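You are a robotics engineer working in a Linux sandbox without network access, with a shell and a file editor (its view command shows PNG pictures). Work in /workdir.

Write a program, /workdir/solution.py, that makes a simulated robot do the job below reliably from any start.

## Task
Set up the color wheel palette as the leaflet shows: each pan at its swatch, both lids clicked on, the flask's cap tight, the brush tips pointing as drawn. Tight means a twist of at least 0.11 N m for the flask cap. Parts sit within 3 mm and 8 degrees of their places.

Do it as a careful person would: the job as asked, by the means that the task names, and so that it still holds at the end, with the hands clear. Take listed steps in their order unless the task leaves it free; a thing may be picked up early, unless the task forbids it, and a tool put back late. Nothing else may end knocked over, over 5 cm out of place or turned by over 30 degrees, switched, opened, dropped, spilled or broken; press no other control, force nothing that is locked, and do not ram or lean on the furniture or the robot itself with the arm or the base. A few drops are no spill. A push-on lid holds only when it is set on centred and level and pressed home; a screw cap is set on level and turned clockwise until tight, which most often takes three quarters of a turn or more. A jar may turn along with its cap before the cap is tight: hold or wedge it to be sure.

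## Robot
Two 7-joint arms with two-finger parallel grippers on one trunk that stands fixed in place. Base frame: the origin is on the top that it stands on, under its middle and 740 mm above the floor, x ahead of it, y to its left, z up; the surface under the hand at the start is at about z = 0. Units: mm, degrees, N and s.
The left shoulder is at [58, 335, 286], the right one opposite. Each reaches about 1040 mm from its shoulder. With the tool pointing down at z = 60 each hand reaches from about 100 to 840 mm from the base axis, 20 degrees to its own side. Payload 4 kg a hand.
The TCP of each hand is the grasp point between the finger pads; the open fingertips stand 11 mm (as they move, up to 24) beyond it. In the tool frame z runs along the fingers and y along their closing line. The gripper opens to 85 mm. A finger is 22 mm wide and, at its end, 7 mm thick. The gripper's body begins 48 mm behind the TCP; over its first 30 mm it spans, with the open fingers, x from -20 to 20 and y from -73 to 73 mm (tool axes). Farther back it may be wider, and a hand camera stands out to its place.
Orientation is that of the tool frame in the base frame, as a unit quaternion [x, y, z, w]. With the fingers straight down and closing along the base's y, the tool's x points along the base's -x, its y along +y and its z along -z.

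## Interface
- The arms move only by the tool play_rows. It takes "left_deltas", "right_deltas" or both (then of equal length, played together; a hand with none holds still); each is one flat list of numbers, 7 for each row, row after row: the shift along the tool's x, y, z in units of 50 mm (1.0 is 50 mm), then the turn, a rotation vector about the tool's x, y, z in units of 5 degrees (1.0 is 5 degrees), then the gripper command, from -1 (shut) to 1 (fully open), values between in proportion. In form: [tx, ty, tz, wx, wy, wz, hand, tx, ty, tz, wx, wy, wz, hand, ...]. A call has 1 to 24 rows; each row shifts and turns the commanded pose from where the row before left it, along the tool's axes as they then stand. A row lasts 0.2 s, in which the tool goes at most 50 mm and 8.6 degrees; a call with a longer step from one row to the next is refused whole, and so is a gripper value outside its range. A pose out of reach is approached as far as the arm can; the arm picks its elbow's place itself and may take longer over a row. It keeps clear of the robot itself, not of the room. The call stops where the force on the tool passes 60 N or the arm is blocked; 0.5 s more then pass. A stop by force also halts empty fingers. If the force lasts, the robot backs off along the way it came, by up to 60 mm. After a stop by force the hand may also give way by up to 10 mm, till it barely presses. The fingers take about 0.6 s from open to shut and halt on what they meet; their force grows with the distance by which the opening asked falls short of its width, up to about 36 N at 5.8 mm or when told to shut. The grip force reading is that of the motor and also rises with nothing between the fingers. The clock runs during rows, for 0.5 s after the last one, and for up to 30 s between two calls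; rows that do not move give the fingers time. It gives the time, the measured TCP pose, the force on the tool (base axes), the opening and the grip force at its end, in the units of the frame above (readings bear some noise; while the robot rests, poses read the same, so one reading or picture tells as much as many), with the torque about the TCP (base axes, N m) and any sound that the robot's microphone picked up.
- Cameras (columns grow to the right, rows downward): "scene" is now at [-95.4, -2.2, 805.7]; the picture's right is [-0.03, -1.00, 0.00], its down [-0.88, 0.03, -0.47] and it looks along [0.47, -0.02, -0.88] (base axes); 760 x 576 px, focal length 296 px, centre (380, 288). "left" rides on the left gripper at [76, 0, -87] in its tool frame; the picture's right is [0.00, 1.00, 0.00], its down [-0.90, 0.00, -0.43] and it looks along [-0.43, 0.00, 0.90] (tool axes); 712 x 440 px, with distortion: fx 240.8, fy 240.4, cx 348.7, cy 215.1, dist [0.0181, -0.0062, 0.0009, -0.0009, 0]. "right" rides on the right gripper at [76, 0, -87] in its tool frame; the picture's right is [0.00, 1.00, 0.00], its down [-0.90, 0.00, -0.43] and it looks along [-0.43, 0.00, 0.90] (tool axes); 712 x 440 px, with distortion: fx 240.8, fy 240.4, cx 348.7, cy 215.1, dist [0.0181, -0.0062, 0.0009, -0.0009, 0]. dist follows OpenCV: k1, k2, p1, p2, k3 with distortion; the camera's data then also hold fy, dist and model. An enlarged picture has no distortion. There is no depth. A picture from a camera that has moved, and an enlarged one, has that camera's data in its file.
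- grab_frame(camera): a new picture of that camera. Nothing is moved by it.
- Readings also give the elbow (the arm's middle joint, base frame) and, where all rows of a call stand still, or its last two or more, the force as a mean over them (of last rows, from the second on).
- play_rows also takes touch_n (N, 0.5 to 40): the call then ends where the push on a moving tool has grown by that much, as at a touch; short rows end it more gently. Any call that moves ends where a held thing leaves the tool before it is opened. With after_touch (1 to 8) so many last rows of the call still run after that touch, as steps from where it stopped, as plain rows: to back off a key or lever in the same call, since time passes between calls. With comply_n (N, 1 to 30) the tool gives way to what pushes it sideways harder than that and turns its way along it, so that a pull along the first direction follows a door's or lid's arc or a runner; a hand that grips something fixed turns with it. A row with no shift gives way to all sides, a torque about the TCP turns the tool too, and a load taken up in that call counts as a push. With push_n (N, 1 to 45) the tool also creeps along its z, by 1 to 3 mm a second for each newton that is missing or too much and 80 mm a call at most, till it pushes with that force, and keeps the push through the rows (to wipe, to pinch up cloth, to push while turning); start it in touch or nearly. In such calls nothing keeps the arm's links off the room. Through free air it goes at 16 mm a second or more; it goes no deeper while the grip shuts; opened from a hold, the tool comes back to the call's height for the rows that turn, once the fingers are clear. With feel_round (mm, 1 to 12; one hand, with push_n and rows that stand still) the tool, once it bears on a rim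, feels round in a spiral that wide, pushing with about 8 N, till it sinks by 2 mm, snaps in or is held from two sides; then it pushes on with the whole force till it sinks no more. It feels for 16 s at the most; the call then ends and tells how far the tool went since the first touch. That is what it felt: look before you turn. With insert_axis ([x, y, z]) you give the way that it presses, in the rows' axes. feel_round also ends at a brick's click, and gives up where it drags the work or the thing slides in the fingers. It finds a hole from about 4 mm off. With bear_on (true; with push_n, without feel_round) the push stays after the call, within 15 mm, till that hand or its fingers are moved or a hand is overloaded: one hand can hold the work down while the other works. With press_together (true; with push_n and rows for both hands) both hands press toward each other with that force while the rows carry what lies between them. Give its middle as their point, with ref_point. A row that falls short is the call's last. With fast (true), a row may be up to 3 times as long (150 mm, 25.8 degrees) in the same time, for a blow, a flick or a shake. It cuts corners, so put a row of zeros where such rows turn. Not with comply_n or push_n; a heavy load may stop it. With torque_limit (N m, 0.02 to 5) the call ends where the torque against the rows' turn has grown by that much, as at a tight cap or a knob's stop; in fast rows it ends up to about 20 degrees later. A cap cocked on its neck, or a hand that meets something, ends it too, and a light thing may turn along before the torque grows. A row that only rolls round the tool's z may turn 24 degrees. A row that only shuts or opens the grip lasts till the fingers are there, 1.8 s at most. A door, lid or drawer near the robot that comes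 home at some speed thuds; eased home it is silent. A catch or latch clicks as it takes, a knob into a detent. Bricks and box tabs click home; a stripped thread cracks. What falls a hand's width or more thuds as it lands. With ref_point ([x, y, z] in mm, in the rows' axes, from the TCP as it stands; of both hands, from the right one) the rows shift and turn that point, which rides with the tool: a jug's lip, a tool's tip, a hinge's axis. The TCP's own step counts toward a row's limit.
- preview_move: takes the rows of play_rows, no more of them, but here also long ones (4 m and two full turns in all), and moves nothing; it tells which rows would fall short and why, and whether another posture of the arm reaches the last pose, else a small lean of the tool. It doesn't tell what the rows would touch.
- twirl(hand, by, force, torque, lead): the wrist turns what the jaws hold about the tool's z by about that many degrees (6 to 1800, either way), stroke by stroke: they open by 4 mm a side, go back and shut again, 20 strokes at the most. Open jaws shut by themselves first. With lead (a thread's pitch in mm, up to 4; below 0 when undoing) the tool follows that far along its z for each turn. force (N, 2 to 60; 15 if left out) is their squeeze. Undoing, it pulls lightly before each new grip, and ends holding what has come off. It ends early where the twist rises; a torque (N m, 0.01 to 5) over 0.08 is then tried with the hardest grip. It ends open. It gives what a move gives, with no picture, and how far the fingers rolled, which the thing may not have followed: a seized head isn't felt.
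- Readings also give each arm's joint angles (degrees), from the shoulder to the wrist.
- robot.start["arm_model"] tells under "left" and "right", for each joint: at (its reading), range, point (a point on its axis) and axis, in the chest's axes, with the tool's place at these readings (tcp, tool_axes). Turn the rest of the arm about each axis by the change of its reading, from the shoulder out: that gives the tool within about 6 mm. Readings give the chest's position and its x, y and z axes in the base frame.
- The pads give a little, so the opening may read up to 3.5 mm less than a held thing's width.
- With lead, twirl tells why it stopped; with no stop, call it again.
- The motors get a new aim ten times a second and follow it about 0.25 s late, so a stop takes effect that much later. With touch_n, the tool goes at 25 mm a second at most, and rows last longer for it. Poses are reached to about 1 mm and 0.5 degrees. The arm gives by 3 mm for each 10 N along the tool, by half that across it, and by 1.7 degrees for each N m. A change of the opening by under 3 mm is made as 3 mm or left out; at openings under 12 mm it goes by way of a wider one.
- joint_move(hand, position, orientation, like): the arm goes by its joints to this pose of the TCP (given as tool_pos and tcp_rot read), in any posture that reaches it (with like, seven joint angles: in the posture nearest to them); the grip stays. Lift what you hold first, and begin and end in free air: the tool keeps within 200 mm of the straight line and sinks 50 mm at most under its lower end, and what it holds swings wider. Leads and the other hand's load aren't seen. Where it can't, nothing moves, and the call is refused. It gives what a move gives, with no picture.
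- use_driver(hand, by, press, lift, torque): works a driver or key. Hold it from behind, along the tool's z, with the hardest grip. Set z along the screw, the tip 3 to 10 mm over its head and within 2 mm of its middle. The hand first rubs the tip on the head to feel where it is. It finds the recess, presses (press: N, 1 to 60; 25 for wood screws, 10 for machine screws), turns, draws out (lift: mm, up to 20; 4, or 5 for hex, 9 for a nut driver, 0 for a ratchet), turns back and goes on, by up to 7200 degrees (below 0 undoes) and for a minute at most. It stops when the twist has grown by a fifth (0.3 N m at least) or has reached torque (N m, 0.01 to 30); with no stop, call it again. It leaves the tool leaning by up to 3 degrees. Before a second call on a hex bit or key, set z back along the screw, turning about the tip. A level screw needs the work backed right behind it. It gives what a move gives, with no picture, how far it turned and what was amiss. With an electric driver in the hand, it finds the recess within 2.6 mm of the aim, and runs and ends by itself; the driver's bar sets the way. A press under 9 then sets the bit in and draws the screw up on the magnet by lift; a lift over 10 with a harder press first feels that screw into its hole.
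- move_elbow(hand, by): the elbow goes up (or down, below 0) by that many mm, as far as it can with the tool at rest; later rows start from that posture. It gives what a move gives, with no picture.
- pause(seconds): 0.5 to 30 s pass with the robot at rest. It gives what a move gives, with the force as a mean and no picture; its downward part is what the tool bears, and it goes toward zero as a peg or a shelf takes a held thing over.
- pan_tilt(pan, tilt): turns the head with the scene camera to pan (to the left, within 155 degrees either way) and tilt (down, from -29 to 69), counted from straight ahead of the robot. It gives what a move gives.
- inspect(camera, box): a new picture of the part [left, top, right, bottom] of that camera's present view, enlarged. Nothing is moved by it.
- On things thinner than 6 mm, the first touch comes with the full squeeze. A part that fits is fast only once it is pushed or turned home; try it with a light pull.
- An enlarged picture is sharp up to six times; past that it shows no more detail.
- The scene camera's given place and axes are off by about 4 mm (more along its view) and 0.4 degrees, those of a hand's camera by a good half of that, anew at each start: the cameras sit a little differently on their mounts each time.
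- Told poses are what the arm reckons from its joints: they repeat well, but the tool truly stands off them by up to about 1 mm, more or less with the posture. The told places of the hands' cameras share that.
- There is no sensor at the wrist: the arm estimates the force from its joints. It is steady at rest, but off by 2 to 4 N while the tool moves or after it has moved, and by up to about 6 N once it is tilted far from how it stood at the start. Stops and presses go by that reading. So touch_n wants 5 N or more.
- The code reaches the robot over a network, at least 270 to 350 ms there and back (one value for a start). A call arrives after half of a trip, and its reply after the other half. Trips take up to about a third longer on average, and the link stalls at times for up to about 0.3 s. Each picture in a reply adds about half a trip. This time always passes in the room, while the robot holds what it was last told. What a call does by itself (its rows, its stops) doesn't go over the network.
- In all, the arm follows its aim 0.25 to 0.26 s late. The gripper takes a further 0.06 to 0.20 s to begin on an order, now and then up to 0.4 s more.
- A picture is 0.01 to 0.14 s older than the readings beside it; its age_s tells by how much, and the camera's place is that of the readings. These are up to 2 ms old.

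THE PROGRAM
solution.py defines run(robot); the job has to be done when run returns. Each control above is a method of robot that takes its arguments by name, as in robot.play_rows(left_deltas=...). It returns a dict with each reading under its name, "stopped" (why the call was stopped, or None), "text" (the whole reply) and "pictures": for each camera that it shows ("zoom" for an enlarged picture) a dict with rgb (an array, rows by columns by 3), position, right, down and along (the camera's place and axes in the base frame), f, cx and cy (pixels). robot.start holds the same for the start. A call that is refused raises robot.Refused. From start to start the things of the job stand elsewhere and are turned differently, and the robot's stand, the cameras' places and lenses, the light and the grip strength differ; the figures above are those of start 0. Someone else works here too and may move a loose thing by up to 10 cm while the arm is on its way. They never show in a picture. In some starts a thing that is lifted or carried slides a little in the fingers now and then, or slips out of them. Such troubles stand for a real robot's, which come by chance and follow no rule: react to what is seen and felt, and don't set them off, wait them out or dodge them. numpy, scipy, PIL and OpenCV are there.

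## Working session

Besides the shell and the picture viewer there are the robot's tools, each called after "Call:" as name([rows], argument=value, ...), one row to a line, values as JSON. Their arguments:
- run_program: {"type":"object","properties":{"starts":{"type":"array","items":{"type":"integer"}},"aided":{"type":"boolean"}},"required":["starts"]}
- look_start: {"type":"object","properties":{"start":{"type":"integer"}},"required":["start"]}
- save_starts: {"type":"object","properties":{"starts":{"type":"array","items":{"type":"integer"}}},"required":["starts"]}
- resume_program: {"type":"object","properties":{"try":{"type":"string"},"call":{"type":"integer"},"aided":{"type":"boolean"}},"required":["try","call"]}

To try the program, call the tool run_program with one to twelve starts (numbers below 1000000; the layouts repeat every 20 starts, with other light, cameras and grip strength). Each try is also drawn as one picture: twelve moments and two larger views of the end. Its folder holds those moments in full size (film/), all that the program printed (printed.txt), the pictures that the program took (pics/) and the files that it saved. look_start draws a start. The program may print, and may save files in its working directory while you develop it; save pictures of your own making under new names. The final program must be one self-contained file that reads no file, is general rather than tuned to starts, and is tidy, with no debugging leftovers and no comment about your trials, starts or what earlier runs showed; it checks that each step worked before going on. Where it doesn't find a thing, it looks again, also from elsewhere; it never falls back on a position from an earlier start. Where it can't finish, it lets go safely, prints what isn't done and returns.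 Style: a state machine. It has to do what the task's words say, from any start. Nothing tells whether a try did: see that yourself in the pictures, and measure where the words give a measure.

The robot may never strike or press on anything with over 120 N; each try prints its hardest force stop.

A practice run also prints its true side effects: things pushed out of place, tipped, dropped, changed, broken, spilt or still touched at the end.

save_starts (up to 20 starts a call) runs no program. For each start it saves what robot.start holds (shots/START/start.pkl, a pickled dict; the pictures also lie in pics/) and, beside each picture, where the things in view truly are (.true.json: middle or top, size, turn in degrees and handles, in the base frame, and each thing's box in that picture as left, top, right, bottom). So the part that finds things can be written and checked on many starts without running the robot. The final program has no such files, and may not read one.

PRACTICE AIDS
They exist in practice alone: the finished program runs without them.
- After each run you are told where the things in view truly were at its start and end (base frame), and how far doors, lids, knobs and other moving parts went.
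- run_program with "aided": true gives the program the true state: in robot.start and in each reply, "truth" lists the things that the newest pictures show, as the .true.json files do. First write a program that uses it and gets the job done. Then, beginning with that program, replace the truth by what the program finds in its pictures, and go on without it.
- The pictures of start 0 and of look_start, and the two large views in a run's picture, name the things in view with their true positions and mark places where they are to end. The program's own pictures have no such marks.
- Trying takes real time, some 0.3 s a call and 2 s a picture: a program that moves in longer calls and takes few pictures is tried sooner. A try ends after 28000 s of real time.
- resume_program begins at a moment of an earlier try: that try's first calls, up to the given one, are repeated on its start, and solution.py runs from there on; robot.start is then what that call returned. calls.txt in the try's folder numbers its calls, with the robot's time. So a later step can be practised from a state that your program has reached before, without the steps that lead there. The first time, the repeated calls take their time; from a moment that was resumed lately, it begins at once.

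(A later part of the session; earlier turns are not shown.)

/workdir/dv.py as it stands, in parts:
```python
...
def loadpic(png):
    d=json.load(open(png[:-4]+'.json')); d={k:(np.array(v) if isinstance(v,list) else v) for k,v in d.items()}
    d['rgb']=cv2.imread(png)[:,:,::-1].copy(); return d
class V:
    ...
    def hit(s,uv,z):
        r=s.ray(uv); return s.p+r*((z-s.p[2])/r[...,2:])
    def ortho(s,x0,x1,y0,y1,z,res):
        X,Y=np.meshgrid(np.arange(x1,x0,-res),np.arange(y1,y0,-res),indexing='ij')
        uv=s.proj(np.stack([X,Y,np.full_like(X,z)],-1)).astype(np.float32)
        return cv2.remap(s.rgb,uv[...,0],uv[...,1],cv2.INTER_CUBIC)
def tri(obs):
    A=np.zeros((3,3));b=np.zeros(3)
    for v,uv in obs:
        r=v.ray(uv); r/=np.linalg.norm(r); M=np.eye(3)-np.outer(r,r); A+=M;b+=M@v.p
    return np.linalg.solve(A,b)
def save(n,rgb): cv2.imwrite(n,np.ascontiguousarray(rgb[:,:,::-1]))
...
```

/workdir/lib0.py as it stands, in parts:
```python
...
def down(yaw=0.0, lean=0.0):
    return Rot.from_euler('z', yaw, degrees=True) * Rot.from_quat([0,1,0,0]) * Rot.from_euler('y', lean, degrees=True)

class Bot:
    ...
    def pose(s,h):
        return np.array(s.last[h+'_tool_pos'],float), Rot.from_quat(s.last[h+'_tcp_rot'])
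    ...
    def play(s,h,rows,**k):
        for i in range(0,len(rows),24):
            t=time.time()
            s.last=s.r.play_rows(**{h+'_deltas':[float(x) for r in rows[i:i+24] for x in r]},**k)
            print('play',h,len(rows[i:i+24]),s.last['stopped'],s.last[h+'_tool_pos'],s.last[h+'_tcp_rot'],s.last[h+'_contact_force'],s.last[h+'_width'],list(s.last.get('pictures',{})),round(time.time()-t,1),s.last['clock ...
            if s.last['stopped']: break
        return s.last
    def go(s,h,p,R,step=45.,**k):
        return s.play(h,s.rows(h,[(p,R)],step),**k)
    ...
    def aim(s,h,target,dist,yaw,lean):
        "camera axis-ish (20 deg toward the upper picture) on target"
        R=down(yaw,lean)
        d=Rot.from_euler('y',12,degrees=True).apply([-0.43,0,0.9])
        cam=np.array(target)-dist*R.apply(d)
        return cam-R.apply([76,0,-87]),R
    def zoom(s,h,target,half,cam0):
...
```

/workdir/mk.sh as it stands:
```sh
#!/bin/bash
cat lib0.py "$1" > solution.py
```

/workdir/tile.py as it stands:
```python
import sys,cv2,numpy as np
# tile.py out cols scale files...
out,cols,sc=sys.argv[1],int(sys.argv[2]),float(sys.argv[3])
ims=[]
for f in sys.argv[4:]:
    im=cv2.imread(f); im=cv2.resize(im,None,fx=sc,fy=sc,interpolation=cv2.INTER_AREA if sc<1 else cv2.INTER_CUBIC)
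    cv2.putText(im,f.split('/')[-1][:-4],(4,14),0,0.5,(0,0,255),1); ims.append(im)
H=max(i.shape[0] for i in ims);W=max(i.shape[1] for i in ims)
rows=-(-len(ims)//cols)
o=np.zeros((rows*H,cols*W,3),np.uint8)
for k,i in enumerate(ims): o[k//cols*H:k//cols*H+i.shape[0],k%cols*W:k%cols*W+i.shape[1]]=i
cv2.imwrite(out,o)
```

```bash
cd /workdir; cut -c1-700 runs/006_start0/printed.txt | grep -v -E "^right|^chest|^head"
```

```text
play left 6 None [350.9, 149.9, 120.3] [0.258, 0.966, 0.0, -0.001] [1.1, 1.5, 0.4] 85.2 [] 1.1 2.6
still [-1.   0.   0.2] [0. 0. 0.] [0.6, 2.4, 0.7] 85.2 4.4
still [-0.9  0.   0.2] [0. 0. 0.] [0.7, 2.2, 1.0] 85.2 5.5
still [-0.9  0.   0.2] [0. 0. 0.] [0.5, 2.0, 0.6] 85.2 6.6
move [ 3. -3. 13.] [-1.18  0.23  0.  ] [0.03 0.11 0.  ] [-0.1, 0.7, 1.6] 85.2 7.8
move [  2. -11.   7.] [-0.7  -0.13 -0.38] [0.03 0.11 0.  ] [-0.3, -0.4, 3.2] 85.2 9.0
still [-0.5  -0.13 -0.18] [0. 0. 0.] [-0.4, -0.5, 3.2] 85.2 10.1
move [ 26.  19. -14.] [-0.67  0.15 -0.39] [-0.06 -0.22  0.  ] [-0.3, 1.7, 0.3] 85.2 11.5
move [-25. -12.   1.] [-0.99 -0.42 -0.22] [0. 0. 0.] [0.2, 0.6, 0.6] 85.2 12.7
still [-0.89 -0.12  0.08] [-0.06 -0.22 -0.11] [0.2, 0.8, 0.4] 85.2 13.8
move [-47.  -4. -25.] [-0.36 -0.23  0.05] [-0.   -0.   -0.11] [0.8, 2.4, 0.8] 85.2 15.0
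move [-15. -11.  -6.] [-0.64 -0.39  0.54] [-0.03 -0.11 -0.11] [0.8, 0.7, 0.7] 85.2 16.3
still [-0.74  0.01  0.44] [-0.03 -0.11 -0.11] [0.7, 0.7, 0.7] 85.2 17.3
move [ 8. 21. -3.] [-0.81 -0.07  0.37] [-0.06 -0.22  0.  ] [-0.3, 1.0, 1.7] 85.2 18.5
move [ 27. -13.   7.] [-0.57 -0.47  0.24] [-0.09 -0.33 -0.11] [1.3, -0.4, 0.2] 85.2 19.7
still [-0.67 -0.37  0.04] [-0.03 -0.11 -0.11] [0.2, -0.3, 0.5] 85.2 20.8
tiny [ 0.5  0.  -0.4] [-0.3  -0.63 -0.33] [-0.03 -0.11 -0.11] [0.3, -0.4, 0.5] 85.2 21.8
tiny [-0.5 -0.2  0.1] [-0.59 -0.21 -0.22] [-0.03 -0.11 -0.11] [0.4, -0.4, 0.4] 85.2 22.9
tiny [-0.5 -0.1 -0.1] [-0.98  0.14 -0.3 ] [-0.03 -0.11 -0.11] [0.2, -0.3, 0.5] 85.2 23.9
tiny [0.3 0.1 0.2] [-0.79 -0.09 -0.12] [-0.03 -0.11 -0.11] [0.3, -0.3, 0.4] 85.2 24.9
tiny [-0.3 -0.1  0.4] [-1.04  0.13  0.27] [-0.03 -0.11 -0.11] [0.3, -0.4, 0.5] 85.2 26.0
tiny [ 0.7 -0.6  0.8] [-1.08 -0.5   0.02] [-0.06 -0.22  0.  ] [1.4, -0.5, -0.7] 85.2 27.0
tiny [0.7 0.4 0.1] [-0.79 -0.27  0.05] [-0.06 -0.22 -0.11] [0.6, -0.7, 0.6] 85.2 28.1
tiny [-0.2  0.7  1. ] [-1.09 -0.83  0.04] [-0.03 -0.11 -0.11] [1.8, 1.0, 1.1] 85.2 29.1
slowz [-0.76 -1.04 -0.16] [-0.03 -0.11 -0.11] [0.1, 0.4, 0.2] 85.2 31.5
slowz [-0.49 -0.43  0.24] [-0.06 -0.22  0.  ] [0.4, 2.1, 0.0] 85.2 34.0
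slowz [-0.96 -0.24  0.04] [-0.03 -0.11 -0.11] [1.1, 0.9, -1.2] 85.2 36.4
slowz [-0.69 -0.13  0.24] [-0.06 -0.22  0.  ] [2.0, 0.0, 0.1] 85.2 38.8
touchz [-0.86 -0.14 -0.06] [-0.03 -0.11 -0.11] [2.7, 0.0, 0.3] 85.2 41.2
touchz [-0.59 -0.53  0.14] [-0.06 -0.22 -0.11] [0.3, -0.1, 1.0] 85.2 43.6
touchz [-0.86 -0.54 -0.46] [-0.03 -0.11 -0.11] [2.3, 1.2, 0.7] 85.2 46.1
touchz [-0.49 -0.43  0.54] [-0.06 -0.22 -0.11] [1.8, 1.4, -1.8] 85.2 48.5
grip [-0.39 -0.43  0.34] [-0.06 -0.22  0.  ] [1.6, 1.3, -1.7] 42.4 49.9
grip [-0.39 -0.43  0.44] [-0.06 -0.22  0.  ] [1.6, 1.5, -2.0] 29.6 51.1
grip [-0.39 -0.43  0.44] [-0.06 -0.22  0.  ] [1.7, 1.7, -1.8] 21.6 52.4
grip [-0.39 -0.43  0.34] [-0.06 -0.22  0.  ] [1.5, 1.3, -2.0] 85.2 53.8
roll [-0.59 -0.43  0.54] [-0.12 -0.19 -0.18] [0.4, 0.3, -0.9] 85.2 56.0
roll [-0.69 -0.33  0.14] [-0.09 -0.33 -0.11] [1.5, -0.5, 0.7] 85.2 57.7
roll [-0.49 -0.43 -0.16] [-0.02  0.05 -0.42] [2.1, 0.6, 0.9] 85.2 59.4
roll [-0.59  0.27  0.04] [ 0.13 -0.39  0.11] [0.0, 0.8, -1.3] 85.2 61.0
{'stopped': None, 'text': 'left hand would fall short: row 1 (row 1: joint 6, 7 at its end (1 is at the shoulder); short by 2.0 mm and 69.0 degrees; another posture of the arm reaches the last pose)', 'left hand would fall short': 'row 1 (row 1: joint 6, 7 at its end (1 is at the shoulder); short by 2.0 mm and 69.0 degrees; another posture of the arm reaches the last pose)', 'truth': [{'name': 'lemon whole pan', 'centre': [296.0, 283.0, 12.0], 'size': [32.0, 20.0, 11.0], 'yaw': 175.0, 'tilt': 0, 'foot_top_z': [6.0, 17.0]}, {'name': 'ochre whole pan', 'centre': [240.0, 247.0, 12.0], 'size': [32.0, 20.0, 11.0], 'yaw': 3.0, 'tilt': 0, 'foot_top_z': [6.0, 17.0]}, {'name': 'orange whole pan', 'ce
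{'stopped': None, 'text': 'every row is in reach', 'every row is in reach': '', 'truth': [{'name': 'lemon whole pan', 'centre': [296.0, 283.0, 12.0], 'size': [32.0, 20.0, 11.0], 'yaw': 175.0, 'tilt': 0, 'foot_top_z': [6.0, 17.0]}, {'name': 'ochre whole pan', 'centre': [240.0, 247.0, 12.0], 'size': [32.0, 20.0, 11.0], 'yaw': 3.0, 'tilt': 0, 'foot_top_z': [6.0, 17.0]}, {'name': 'orange whole pan', 'centre': [420.0, 257.0, 12.0], 'size': [32.0, 20.0, 11.0], 'yaw': 91.0, 'tilt': 0, 'foot_top_z': [6.0, 17.0]}, {'name': 'scarlet whole pan', 'centre': [426.0, 195.0, 12.0], 'size': [32.0, 20.0, 11.0], 'yaw': -6.0, 'tilt': 0, 'foot_top_z': [6.0, 17.0]}, {'name': 'rose whole pan', 'centre': [349.0, 19
limit [-1.79 -0.23 -0.06] [-1.5000e-01  3.0000e-02  1.2313e+02] [1.0, 1.0, 1.7] 85.2 64.9
clock: 64.9
left_tool_pos: [358.9, 127.5, 138.1]
left_tcp_rot: [0.823, 0.568, 0.0, 0.002]
left_contact_force: [1.0, 1.0, 1.7]
left_moment: [-0.21, 0.0, 0.02]
left_width: 85.2
left_grasp_force: 0.0
left_joint angles: [-4.3, 89.2, -121.2, 115.7, 74.8, 117.4, 175.5]
left_elbow: [478.0, 376.0, 297.0]
left hand out of reach, approached as far as the arm can: row 10 (row 10: joint 6, 7 at its end (1 is at the shoulder); short by 1.0 mm and 4.0 degrees)
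left joints allow a turn about the tool's z of: [0.0, -360.0]
still [-2.09 -0.33  0.04] [-9.0000e-02 -1.6000e-01  1.2313e+02] [0.8, 1.0, 1.7] 85.2 65.9
back [-2.09 -0.23  0.44] [-6.0000e-02 -5.8000e-01  1.2336e+02] [2.2, 1.6, 1.0] 85.2 68.8
```

```bash
cd /workdir; cat > g3.py <<'EOF'
from dv import *
G=pickle.load(open('runs/004_start0/geo.pkl','rb')); off=pickle.load(open('off0.pkl','rb')); vs=[V(g,off) for g in G]
for v in vs: v.f*=0.9973
C=np.array([341.0,24.6,0])
def T(n,*o): print(n,tri([(vs[i],uv) for i,uv in o]))
# 10:041 11:045 12:049 13:052 14:056 15:060 16:064
T('board cradle outer top corner (x+,y-)',(10,(956-712,1123-886)),(12,(992-712,338)))
T('board cradle outer top corner (x-,y-)',(10,(992-712,1123-886)),(12,(991-712,311)))
T('green cradle inner top (x+)',(10,(964-712,1170-886)),(12,(1081-712,338)))
T('red cradle far top (x+)',(10,(978-712,1246-886)),(12,(1224-712,338)))
for z in (22,22.6):
    print(z,[vs[10].hit(u,z) for u in ((961-712,1061-886),(989-712,1061-886),(1254-712,1061-886),(1281-712,1061-886))])
    print([vs[12].hit(u,z) for u in ((1000-712,301),(1081-712,301),(1130-712,301),(1211-712,301))])
T('red butt',(13,(656,608-443)),(14,(1116-712,838-443)))
T('green butt',(13,(641,761-443)),(14,(998-712,838-443)))
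for n,u in dict(redtip=(49,607),redfer=(111,607),redend=(227,607),redbutt=(656,608),gtip=(41,760),gfer=(122,760),gend=(233,760),gbutt=(641,761)).items(): print(n,vs[13].hit((u[0],u[1]-443),23))
T('mat cradle red front',(13,(293,570-443)),(14,(1171-712,646-443)))
for n,u in dict(r1=(306,577),r1b=(307,638),r2=(541,577),r2b=(537,638),g1=(309,734),g1b=(309,789),g2=(532,734),g2b=(528,789)).items(): print(n,vs[13].hit((u[0],u[1]-443),26))
T('flask mouth',(15,(244,1283-886)),(16,(1017-712,1302-886)))
T('flask mouth',(15,(244,1283-886)),(14,(1354-712,849-443)))
ims=[vs[13].ortho(420,510,-345,-165,23,0.125)]
im=np.ascontiguousarray(ims[0]); save('v/a.png',im)
# leaflet
import glob
sc=[V(loadpic(f'runs/002_start0/pics/00{i}_zoom.png')) for i in (5,6,7,8)]
print('leaflet foot',sc[2].hit((193,1087-576),0),sc[3].hit((1427-760,1043-576),0))
lf=V(loadpic('runs/002_start0/pics/014_zoom.png'),off); save('v/b.png',lf.rgb)
EOF
python3 g3.py; python3 tile.py v/c.png 2 1 v/b.png runs/004_start0/pics/067_zoom.png
```

```text
board cradle outer top corner (x+,y-) [ 343.14 -156.39   37.71]
board cradle outer top corner (x-,y-) [ 336.73 -156.47   37.86]
green cradle inner top (x+) [ 343.66 -137.64   34.87]
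red cradle far top (x+) [ 343.43 -107.13   35.05]
22 [array([ 343.13, -157.13,   22.  ]), array([ 337.4 , -157.15,   22.  ]), array([ 283.24, -157.4 ,   22.  ]), array([ 277.73, -157.43,   22.  ])]
[array([ 337.59, -155.94,   22.  ]), array([ 337.49, -137.61,   22.  ]), array([ 337.43, -126.53,   22.  ]), array([ 337.34, -108.22,   22.  ])]
22.6 [array([ 343.03, -157.74,   22.6 ]), array([ 337.32, -157.77,   22.6 ]), array([ 283.41, -158.01,   22.6 ]), array([ 277.93, -158.04,   22.6 ])]
[array([ 337.5 , -155.89,   22.6 ]), array([ 337.4 , -137.61,   22.6 ]), array([ 337.35, -126.56,   22.6 ]), array([ 337.25, -108.32,   22.6 ])]
red butt [ 445.26 -173.16   23.26]
green butt [ 485.55 -173.25   23.41]
redtip [ 445.36 -330.99   23.  ]
redfer [ 445.32 -314.83   23.  ]
redend [ 445.24 -284.61   23.  ]
redbutt [ 445.22 -173.07   23.  ]
gtip [ 485.64 -337.17   23.  ]
gfer [ 485.57 -314.98   23.  ]
gend [ 485.48 -284.59   23.  ]
gbutt [ 485.41 -173.13   23.  ]
mat cradle red front [ 436.33 -266.64   31.08]
r1 [ 437.87 -263.75   26.  ]
r1b [ 452.93 -263.71   26.  ]
r2 [ 437.73 -204.04   26.  ]
r2b [ 452.78 -204.13   26.  ]
g1 [ 477.86 -263.52   26.  ]
g1b [ 492.87 -263.72   26.  ]
g2 [ 477.68 -203.94   26.  ]
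g2b [ 492.67 -204.13   26.  ]
flask mouth [ 383.21 -219.32   58.24]
flask mouth [ 383.2  -218.08   57.48]
leaflet foot [523.78 178.42   0.  ] [ 529.2  -245.05    0.  ]
```

View /workdir/v/c.png

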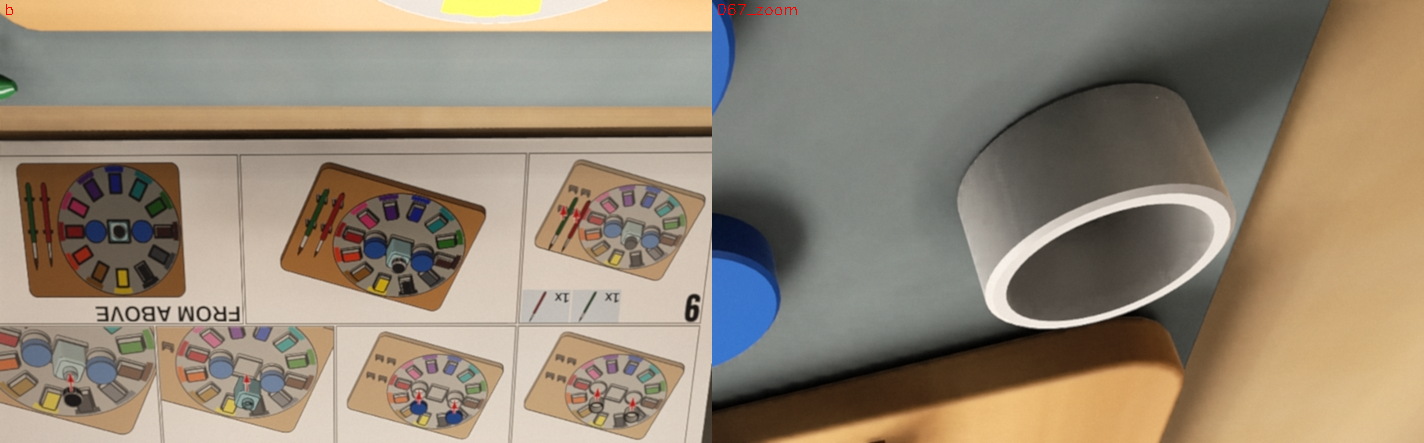

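```bash
cd /workdir; cat > k1.py <<'EOF'
from dv import *
from scipy.spatial.transform import Slerp
S=pickle.load(open('shots/0/start.pkl','rb'))
class Kin:
    def __init__(s,m,chest):
        s.at=np.radians(m['at']); s.lim=np.radians(m['range']); s.pt=np.array(m['point'])+chest; a=np.array(m['axis']); s.ax=a/np.linalg.norm(a,axis=1)[:,None]
        s.tcp=np.array(m['tcp'])+chest; s.R=Rot.from_matrix(np.array(m['tool_axes']).T).as_matrix()
    def fk(s,q):
        R=np.eye(3);t=np.zeros(3);P=[];A=[]
        for i in range(7):
            P.append(R@s.pt[i]+t);A.append(R@s.ax[i])
            r=Rot.from_rotvec(s.ax[i]*(q[i]-s.at[i])).as_matrix()
            t=t+R@(s.pt[i]-r@s.pt[i]);R=R@r
        return R@s.tcp+t,R@s.R,np.array(P),np.array(A)
    def step(s,q,p,Q,w,bias=None):
        for it in range(4):
            x,R,P,A=s.fk(q)
            e=np.r_[(p-x)/300,Rot.from_matrix(Q@R.T).as_rotvec()]
            J=np.vstack([np.cross(A,x-P).T/300,A.T])*w
            dq=w*(J.T@np.linalg.solve(J@J.T+1e-5*np.eye(6),e))
            q=np.clip(q+dq,s.lim[:,0],s.lim[:,1])
        return q
K=Kin(S['arm_model']['right'],np.array(S['chest position']))
G=pickle.load(open('runs/004_start0/geo.pkl','rb'))
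seq=[(np.array(S['right_tool_pos']),S['right_tcp_rot'],S['right_joint angles'])]+[(g['tcp'],g['q'],g['j']) for g in G]
for (p0,q0,j0),(p1,q1,j1) in zip(seq,seq[1:]):
    q=np.radians(j0); sl=Slerp([0,1],Rot.from_quat([q0,q1]))
    for t in np.linspace(0,1,30): q=K.step(q,p0+(p1-p0)*t,sl(t).as_matrix(),np.ones(7))
    print(np.array(j1),np.degrees(q)-j1,K.fk(np.radians(j1))[0]-p1)
EOF
python3 k1.py
```

```text
[ 19.8  37.6 -38.4  80.8  15.   74.9 122. ] [ 0.26 -0.02  0.58 -0.11 -0.42  0.05  0.35] [-0.13  0.08  0.42]
[ 26.6  44.6 -49.8  74.5  30.9  85.2 164.5] [ 0.15 -0.14  0.41  0.08 -0.24 -0.2   0.17] [0.08 0.05 0.41]
[  24.1   73.2 -106.6   83.8   73.5  117.4  175.4] [-1.58 -5.71  8.08  0.   -5.46 -7.37 -0.4 ] [-0.   -0.14  0.08]
[  24.2   73.2 -106.6   84.    73.6  117.4  175.7] [-0.05 -0.03  0.17 -0.09 -0.15 -0.4  -0.7 ] [-0.17  0.31  0.44]
[ 22.4  65.9 -93.9  78.1  64.8 108.2 166.4] [ 1.27  6.46 -9.9   0.1   7.11  8.01 -3.8 ] [-0.31  0.36  0.27]
[  6.4  56.5 -80.3  80.3  45.4  88.7  97.6] [-0.41  3.22 -5.13  0.05  4.05  2.96 -2.97] [-0.49 -0.07  0.11]
[ -5.9  42.  -73.9  98.4  34.9  65.8  44.7] [ 0.21 -0.46  0.76 -0.09 -0.67 -0.16  0.67] [-0.18  0.59 -0.05]
[  6.2  63.  -75.3  86.8  51.5  78.8  95.3] [-0.13  0.2  -0.18  0.04  0.15  0.17 -0.1 ] [-0.09  0.96  0.58]
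[ 42.9  39.6 -50.3 122.4  78.7  66.6  35.2] [-4.57  4.73 -8.56 -0.15  2.47  7.2  -1.49] [-0.2  -0.01  0.16]
[-11.8  35.8 -49.  128.9 152.4  -9.1  89.5] [ 0.18 -0.03  0.27  0.04 -1.11 -0.1   1.12] [0.63 0.01 0.49]
[-46.   35.2 -55.3 137.3 159.5 -20.  106.1] [-0.45  0.4  -0.68  0.06  1.49  0.23 -1.41] [0.53 0.26 0.22]
[-49.3  35.3 -62.9 145.1 156.4  -5.2  94.3] [ 0.56 -0.6   0.93 -0.1  -6.48 -0.38  6.43] [-0.69  0.05  0.11]
[ 43.1  28.7  21.4 110.2 162.5 -53.6 -11.4] [ -9.02  -0.74 -12.53  -0.37   6.67   1.45  -7.01] [-0.38  0.04  0.16]
[ 24.1  36.4  24.6  89.1 164.  -68.    4.8] [-0.35 -0.06 -0.6  -0.    0.27  0.19 -0.28] [-0.4  -0.4   0.32]
[-23.4  30.2  -8.9 108.1 149.8 -54.6 125.8] [-0.67  0.15 -0.85 -0.05  0.41  0.21 -0.38] [-0.23  0.43  0.32]
[-40.5  31.8 -14.2 126.6 142.3 -49.4 148.9] [ 1.05 -0.17  1.48 -0.02 -0.68 -0.49  0.79] [-0.44  0.48  0.04]
[-53.7  27.3 -24.2 144.7 113.8 -32.  158.6] [ 4.03 -0.88  5.31  0.12 -1.27 -2.47  1.88] [-0.02 -0.22 -0.09]
[-63.8  30.5 -38.  144.7 118.3 -24.9 152.2] [ 9.93 -3.4  13.64  0.3  -5.25 -6.87  6.75] [ 0.32 -0.22  0.13]
```

```bash
cd /workdir; cat > e5.py <<'EOF'
def run(robot):
    b=Bot(robot); c0=robot.start['pictures']['left']; h='left'
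    b.go('right',[380,-400,285],down())
    out=[]
    def hold(n,**k): return b.play(h,[[0,0,0,0,0,0,b.grip[h]]]*n,**k)
    def op(w): b.grip[h]=w/42.5-1
    def snap(cam,box):
        z=robot.inspect(camera=cam,box=[int(x) for x in box])['pictures']['zoom']; z['tcp']=b.pose(h)[0]; z['q']=b.last[h+'_tcp_rot']; z['w']=b.last[h+'_width']; out.append(z)
    def jm(p,R,like=None):
        k={} if like is None else dict(like=like)
        t=time.time()
        b.last=robot.joint_move(hand=h,position=[float(x) for x in p],orientation=[float(x) for x in R.as_quat()],**k)
        print('jm',b.last['stopped'],b.last[h+'_tool_pos'],b.last[h+'_joint angles'],b.last['clock'],time.time()-t)
    s=robot.start['pictures']['scene']
    p=s['position']+s['along']*620
    z=s['right']; x=-s['along']; y=np.cross(z,x)
    R=Rot.from_matrix(np.array([x,y,z]).T)
    b.go(h,[380,250,300],down())
    jm(p+z*60,R*Rot.from_euler('z',180,degrees=True))
    for w in (85,50,24):
        op(w); hold(4); snap('scene',[310,235,450,341])
    jm(p+z*60,R*Rot.from_euler('z',90,degrees=True)); hold(1); snap('scene',[310,235,450,341])
    op(85); jm([380,330,250],down(20))
    snap('scene',[100,120,470,400])
    hold(2)
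    jm([400,100,250],down(0,-30)); snap('left',[0,0,712,440])
    jm([330,60,220],down(180,-40)); snap('left',[0,0,712,440])
    jm([380,330,250],down(20))
    h='right'
    b.go(h,[400,-180,200],down(0,-30))
    p,R=b.aim(h,[540,-170,55],230,0,-32); b.go(h,p,R); hold(2)
    out.append(b.zoom(h,[540,-170,55],55,robot.start['pictures']['right']))
    for t,yaw,lean in (([305,-220,15],-20,10),([305,-220,15],-100,0),([305,-280,15],-20,15),([305,-280,15],-100,0),([370,-305,15],-20,10),([370,-305,15],-100,0),([383,-220,40],-20,10),([383,-220,40],-100,0)):
        p,R=b.aim(h,t,200,yaw,lean); jm(p,R); hold(1); out.append(b.zoom(h,t,36,robot.start['pictures']['right']))
    pickle.dump(out,open('geo.pkl','wb'))
EOF
./mk.sh e5.py
```

```text
(no output)
```

Call:
run_program(starts=[0], aided=true)

```text
start 0: the program crashed; ended at 5 s after 3 calls; force stops 0; side effects: none; picture: runs/007_start0/film.png
truly, at the start (base frame, mm): lemon whole pan middle [296.0, 283.0, 12.0], turned 175.0 degrees; ochre whole pan middle [240.0, 247.0, 12.0], turned 3.0 degrees; orange whole pan middle [420.0, 257.0, 12.0], turned 91.0 degrees; scarlet whole pan middle [426.0, 195.0, 12.0], turned -6.0 degrees; rose whole pan middle [349.0, 190.0, 12.0], turned -116.0 degrees; violet whole pan middle [204.0, 371.0, 6.0], turned -98.0 degrees; ultramarine whole pan middle [364.0, 247.0, 12.0], turned 0.0 degrees; turquoise whole pan middle [240.0, 195.0, 12.0], turned 5.0 degrees; sap green whole pan middle [302.0, 195.0, 12.0], turned 0.0 degrees; umber whole pan middle [240.0, 299.0, 12.0], turned 4.0 degrees; gray whole pan middle [412.0, 301.0, 12.0], turned -159.0 degrees; black whole pan middle [351.0, 305.0, 12.0], turned -153.0 degrees; dipper cup middle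 [240.0, -220.0, 18.0], turned -90.0 degrees; dipper cup middle [155.0, -306.0, 12.0], turned 20.0 degrees; square water flask middle [383.0, -220.0, 33.0], turned -87.0 degrees; red travel brush middle [445.0, -253.0, 23.0], turned -160.0 degrees
truly, at the end (base frame, mm): lemon whole pan middle [296.0, 283.0, 12.0], turned 175.0 degrees; ochre whole pan middle [240.0, 247.0, 12.0], turned 3.0 degrees; orange whole pan middle [420.0, 257.0, 12.0], turned 91.0 degrees; scarlet whole pan middle [426.0, 195.0, 12.0], turned -6.0 degrees; rose whole pan middle [349.0, 190.0, 12.0], turned -116.0 degrees; violet whole pan middle [204.0, 371.0, 6.0], turned -98.0 degrees; ultramarine whole pan middle [364.0, 247.0, 12.0], turned 0.0 degrees; turquoise whole pan middle [240.0, 195.0, 12.0], turned 5.0 degrees; sap green whole pan middle [302.0, 195.0, 12.0], turned 0.0 degrees; umber whole pan middle [240.0, 299.0, 12.0], turned 4.0 degrees; gray whole pan middle [412.0, 301.0, 12.0], turned -159.0 degrees; black whole pan middle [351.0, 305.0, 12.0], turned -153.0 degrees; dipper cup middle [240.0, -220.0, 18.0], turned -90.0 degrees; dipper cup middle [155.0, -306.0, 12.0], turned 20.0 degrees; square water flask middle [383.0, -220.0, 33.0], turned -87.0 degrees; red travel brush middle [445.0, -253.0, 23.0], turned -160.0 degrees
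play right 6 None [379.6, -400.1, 285.5] [-0.001, 1.0, 0.0, 0.002] [-3.6, -1.6, 0.6] 85.2 [] 0.9 2.5
play left 4 None [379.2, 249.8, 300.2] [-0.001, 1.0, 0.0, 0.003] [2.2, 2.9, 0.9] 85.2 [] 0.6 4.1
Traceback (most recent call last):
  File "solution.py", line 69, in run
    jm(p+z*60,R*Rot.from_euler('z',180,degrees=True))
    ~~^^^^^^^^^^^^^^^^^^^^^^^^^^^^^^^^^^^^^^^^^^^^^^^
  File "solution.py", line 62, in jm
    b.last=robot.joint_move(hand=h,position=[float(x) for x in p],orientation=[float(x) for x in R.as_quat()],**k)
           ~~~~~~~~~~~~~~~~^^^^^^^^^^^^^^^^^^^^^^^^^^^^^^^^^^^^^^^^^^^^^^^^^^^^^^^^^^^^^^^^^^^^^^^^^^^^^^^^^^^^^^^
Refused: it found no way there; nothing moved
```

```bash
cd /workdir; grep ^jm runs/007_start0/printed.txt; P=runs/007_start0/pics; python3 tile.py v/a.png 2 1 $(ls $P/*zoom.png | sed -n '1,4p');  python3 tile.py v/b.png 2 1 $(ls $P/*zoom.png | sed -n '5,8p'); python3 tile.py v/c.png 3 0.7 $(ls $P/*zoom.png | sed -n '9,16p')
```

```text
ls: cannot access 'runs/007_start0/pics/*zoom.png': No such file or directory
Traceback (most recent call last):
  File "/workdir/tile.py", line 8, in <module>
    H=max(i.shape[0] for i in ims);W=max(i.shape[1] for i in ims)
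ValueError: max() iterable argument is empty
ls: cannot access 'runs/007_start0/pics/*zoom.png': No such file or directory
Traceback (most recent call last):
  File "/workdir/tile.py", line 8, in <module>
    H=max(i.shape[0] for i in ims);W=max(i.shape[1] for i in ims)
ValueError: max() iterable argument is empty
ls: cannot access 'runs/007_start0/pics/*zoom.png': No such file or directory
Traceback (most recent call last):
  File "/workdir/tile.py", line 8, in <module>
    H=max(i.shape[0] for i in ims);W=max(i.shape[1] for i in ims)
ValueError: max() iterable argument is empty
```

View /workdir/v/a.png

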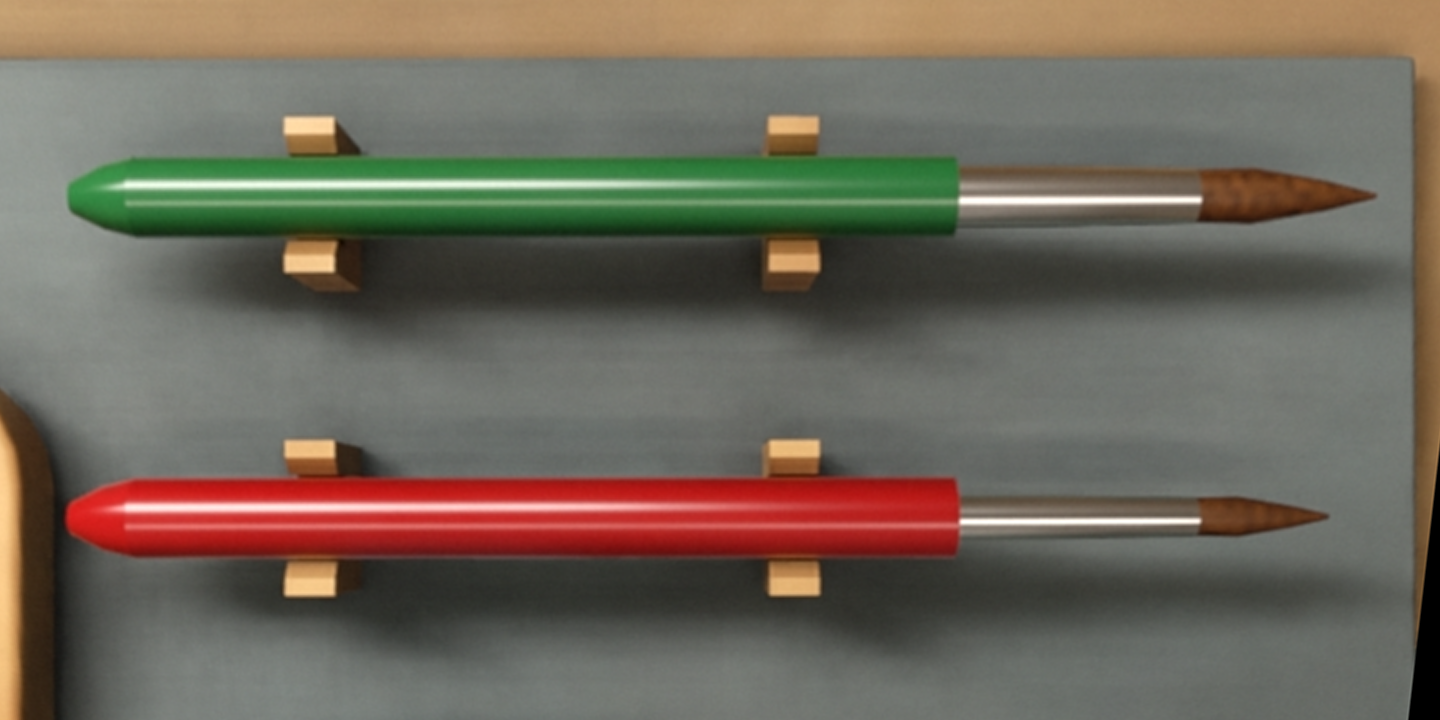

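View /workdir/v/b.png

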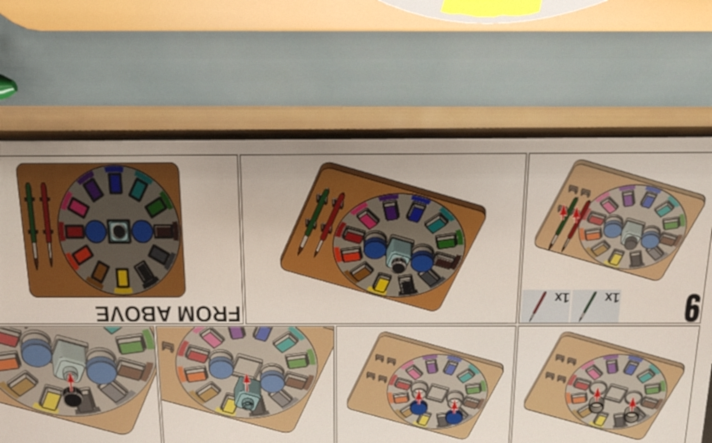

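View /workdir/v/c.png

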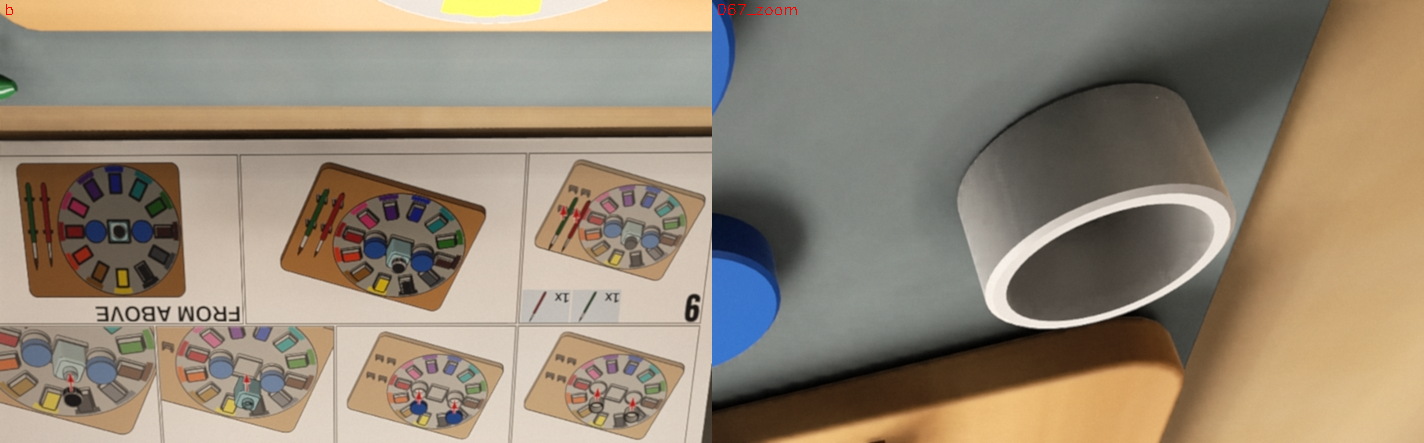

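```bash
cd /workdir; python3 - <<'EOF'
s=open('e5.py').read()
a=s.index("    s=robot.start['pictures']['scene']"); b=s.index("    h='right'\n")
s=s[:a]+"""    b.go(h,[380,250,300],down())
    jm([380,60,230],down(-90,-60))
    h='right'
    jm([380,-170,130],down(-90))
    for w in (85,50,24):
        op(w); hold(4); snap('left',[170,110,530,332])
    jm([380,-170,130],down(0)); hold(1); snap('left',[170,110,530,332])
    op(85); hold(2); jm([380,-330,250],down(-20))
    h='left'
    jm([400,100,250],down(0,-30)); snap('left',[0,0,712,440])
    jm([300,100,220],down(220,-40)); snap('left',[0,0,712,440])
    jm([380,330,250],down(20))
    snap('scene',[100,120,470,400])
"""+s[b:]
s=s.replace("        b.last=robot.joint_move(hand=h,position=[float(x) for x in p],orientation=[float(x) for x in R.as_quat()],**k)","        try: b.last=robot.joint_move(hand=h,position=[float(x) for x in p],orientation=[float(x) for x in R.as_quat()],**k)\n        except robot.Refused as e: print('jm refused',e)")
open('e5.py','w').write(s)
EOF
./mk.sh e5.py; rm v/?.png
```

```text
(no output)
```

Call:
run_program(starts=[0], aided=true)

```text
start 0: the program ran to its end; ended at 106 s after 49 calls; force stops 0; side effects: none; picture: runs/008_start0/film.png
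truly, at the start (base frame, mm): lemon whole pan middle [296.0, 283.0, 12.0], turned 175.0 degrees; ochre whole pan middle [240.0, 247.0, 12.0], turned 3.0 degrees; orange whole pan middle [420.0, 257.0, 12.0], turned 91.0 degrees; scarlet whole pan middle [426.0, 195.0, 12.0], turned -6.0 degrees; rose whole pan middle [349.0, 190.0, 12.0], turned -116.0 degrees; violet whole pan middle [204.0, 371.0, 6.0], turned -98.0 degrees; ultramarine whole pan middle [364.0, 247.0, 12.0], turned 0.0 degrees; turquoise whole pan middle [240.0, 195.0, 12.0], turned 5.0 degrees; sap green whole pan middle [302.0, 195.0, 12.0], turned 0.0 degrees; umber whole pan middle [240.0, 299.0, 12.0], turned 4.0 degrees; gray whole pan middle [412.0, 301.0, 12.0], turned -159.0 degrees; black whole pan middle [351.0, 305.0, 12.0], turned -153.0 degrees; dipper cup middle [240.0, -220.0, 18.0], turned -90.0 degrees; dipper cup middle [155.0, -306.0, 12.0], turned 20.0 degrees; square water flask middle [383.0, -220.0, 33.0], turned -87.0 degrees; red travel brush middle [445.0, -253.0, 23.0], turned -160.0 degrees
truly, at the end (base frame, mm): lemon whole pan middle [296.0, 283.0, 12.0], turned 175.0 degrees; ochre whole pan middle [240.0, 247.0, 12.0], turned 3.0 degrees; orange whole pan middle [420.0, 257.0, 12.0], turned 91.0 degrees; scarlet whole pan middle [426.0, 195.0, 12.0], turned -6.0 degrees; rose whole pan middle [349.0, 190.0, 12.0], turned -116.0 degrees; violet whole pan middle [204.0, 371.0, 6.0], turned -98.0 degrees; ultramarine whole pan middle [364.0, 247.0, 12.0], turned 0.0 degrees; turquoise whole pan middle [240.0, 195.0, 12.0], turned 5.0 degrees; sap green whole pan middle [302.0, 195.0, 12.0], turned 0.0 degrees; umber whole pan middle [240.0, 299.0, 12.0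], turned 4.0 degrees; gray whole pan middle [412.0, 301.0, 12.0], turned -159.0 degrees; black whole pan middle [351.0, 305.0, 12.0], turned -153.0 degrees; dipper cup middle [240.0, -220.0, 18.0], turned -90.0 degrees; dipper cup middle [155.0, -306.0, 12.0], turned 20.0 degrees; square water flask middle [383.0, -220.0, 33.0], turned -87.0 degrees; red travel brush middle [445.0, -253.0, 23.0], turned -160.0 degrees
0.7 73.5
zoom [np.float64(276.9683911190599), np.float64(119.14993370869558), np.float64(421.0012879550792), np.float64(208.16902940462842)] 4.92 times; it has an f, cx and cy of its own
jm None [357.5, -299.3, 111.0] [-39.5, 41.9, -60.3, 116.0, 31.9, 58.2, 121.5] 78.5 1.2836039066314697
play right 1 None [357.4, -299.2, 111.0] [0.174, 0.976, 0.021, -0.127] [-2.0, -0.7, -0.8] 85.2 [] 0.4 79.5
zoom [np.float64(277.1294260261009), np.float64(119.2372474977862), np.float64(420.8628885490042), np.float64(208.07127872331358)] 4.97 times; it has an f, cx and cy of its own
jm None [299.3, -308.9, 121.6] [-6.7, 11.2, -13.2, 137.7, 4.9, 31.6, 69.5] 83.6 1.306011438369751
play right 1 None [299.4, -308.8, 121.4] [0.766, 0.643, -0.002, -0.001] [-2.5, -1.2, -1.9] 85.2 [] 0.5 84.7
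zoom [np.float64(277.76967986400973), np.float64(119.19303818796433), np.float64(422.01141539026116), np.float64(208.34120600394172)] 4.92 times; it has an f, cx and cy of its own
jm None [415.1, -322.0, 115.4] [-38.3, 41.9, -56.5, 109.2, 33.5, 59.2, 125.9] 88.9 1.201894760131836
play right 1 None [414.9, -321.7, 115.4] [0.175, 0.981, 0.015, -0.087] [-0.2, -2.2, 0.3] 85.2 [] 0.5 89.9
zoom [np.float64(277.19574269992063), np.float64(119.13320513077215), np.float64(420.8237753210832), np.float64(207.90207572481577)] 4.99 times; it has an f, cx and cy of its own
jm None [365.1, -333.9, 122.2] [-7.6, 17.4, -8.0, 127.4, 3.9, 35.4, 76.8] 93.9 1.0546174049377441
play right 1 None [365.0, -333.8, 122.0] [0.765, 0.644, 0.0, -0.001] [-0.8, -3.4, -0.6] 85.2 [] 0.3 95.0
zoom [np.float64(277.1008426159343), np.float64(119.70208846597946), np.float64(420.7436947492399), np.float64(208.4801182146232)] 4.97 times; it has an f, cx and cy of its own
jm None [427.7, -236.1, 140.0] [-18.1, 34.4, -41.9, 104.5, 18.8, 57.9, 128.7] 99.0 1.0099220275878906
play right 1 None [427.5, -236.1, 139.8] [0.174, 0.981, 0.016, -0.084] [0.4, -1.5, -0.5] 85.2 [] 0.3 100.0
zoom [np.float64(276.0735328250486), np.float64(119.05159697052193), np.float64(420.30892900384345), np.float64(208.19584677200208)] 4.95 times; it has an f, cx and cy of its own
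jm None [377.7, -248.7, 146.5] [25.2, 16.3, 13.5, 122.1, -5.5, 42.3, 72.0] 104.3 1.2084667682647705
play right 1 None [377.8, -248.8, 146.5] [0.765, 0.644, -0.001, 0.001] [-0.5, -2.0, -0.8] 85.2 [] 0.3 105.4
zoom [np.float64(276.82931482205856), np.float64(119.13190246311804), np.float64(421.0356897090222), np.float64(208.25821574307082)] 4.92 times; it has an f, cx and cy of its own
```

```bash
cd /workdir; grep ^jm runs/008_start0/printed.txt; P=runs/008_start0/pics; python3 tile.py v/a.png 2 1 $(ls $P/*zoom.png | sed -n '1,8p'); python3 tile.py v/c.png 3 0.7 $(ls $P/*zoom.png | sed -n '9,16p')
```

```text
jm None [380.2, 59.8, 229.6] [-4.9, 25.8, -6.5, 128.1, -74.9, 60.7, -30.5] 14.6 4.614534378051758
jm None [380.2, -170.0, 130.1] [27.8, 21.3, 2.1, 117.9, -1.5, 41.0, 65.3] 21.1 2.128462553024292
jm None [380.4, -170.0, 130.1] [-7.5, 29.3, -46.6, 116.7, 29.5, 46.4, 123.5] 32.2 1.1827895641326904
jm None [380.0, -330.5, 249.8] [-56.5, 14.7, -67.3, 110.7, 15.0, 63.9, 143.2] 38.5 1.0170104503631592
jm None [399.5, 99.9, 250.1] [28.9, 6.9, -24.5, 120.1, -138.5, -42.0, -81.3] 44.7 1.9018735885620117
jm None [300.2, 100.4, 220.1] [-1.7, 26.3, -22.0, 107.6, -25.9, 71.4, -46.6] 52.0 1.8575289249420166
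jm None [380.2, 330.2, 250.0] [-122.4, -47.4, -70.8, 110.3, -43.9, 89.5, -140.0] 58.8 2.0767593383789062
jm None [349.9, -236.2, 115.5] [-31.9, 41.3, -66.3, 119.6, 37.2, 54.9, 104.4] 67.3 1.6265106201171875
jm None [299.5, -248.9, 121.5] [5.4, 12.6, -15.2, 135.9, 6.4, 32.0, 54.5] 72.4 1.7801995277404785
jm None [357.5, -299.3, 111.0] [-39.5, 41.9, -60.3, 116.0, 31.9, 58.2, 121.5] 78.5 1.2836039066314697
jm None [299.3, -308.9, 121.6] [-6.7, 11.2, -13.2, 137.7, 4.9, 31.6, 69.5] 83.6 1.306011438369751
jm None [415.1, -322.0, 115.4] [-38.3, 41.9, -56.5, 109.2, 33.5, 59.2, 125.9] 88.9 1.201894760131836
jm None [365.1, -333.9, 122.2] [-7.6, 17.4, -8.0, 127.4, 3.9, 35.4, 76.8] 93.9 1.0546174049377441
jm None [427.7, -236.1, 140.0] [-18.1, 34.4, -41.9, 104.5, 18.8, 57.9, 128.7] 99.0 1.0099220275878906
jm None [377.7, -248.7, 146.5] [25.2, 16.3, 13.5, 122.1, -5.5, 42.3, 72.0] 104.3 1.2084667682647705
```

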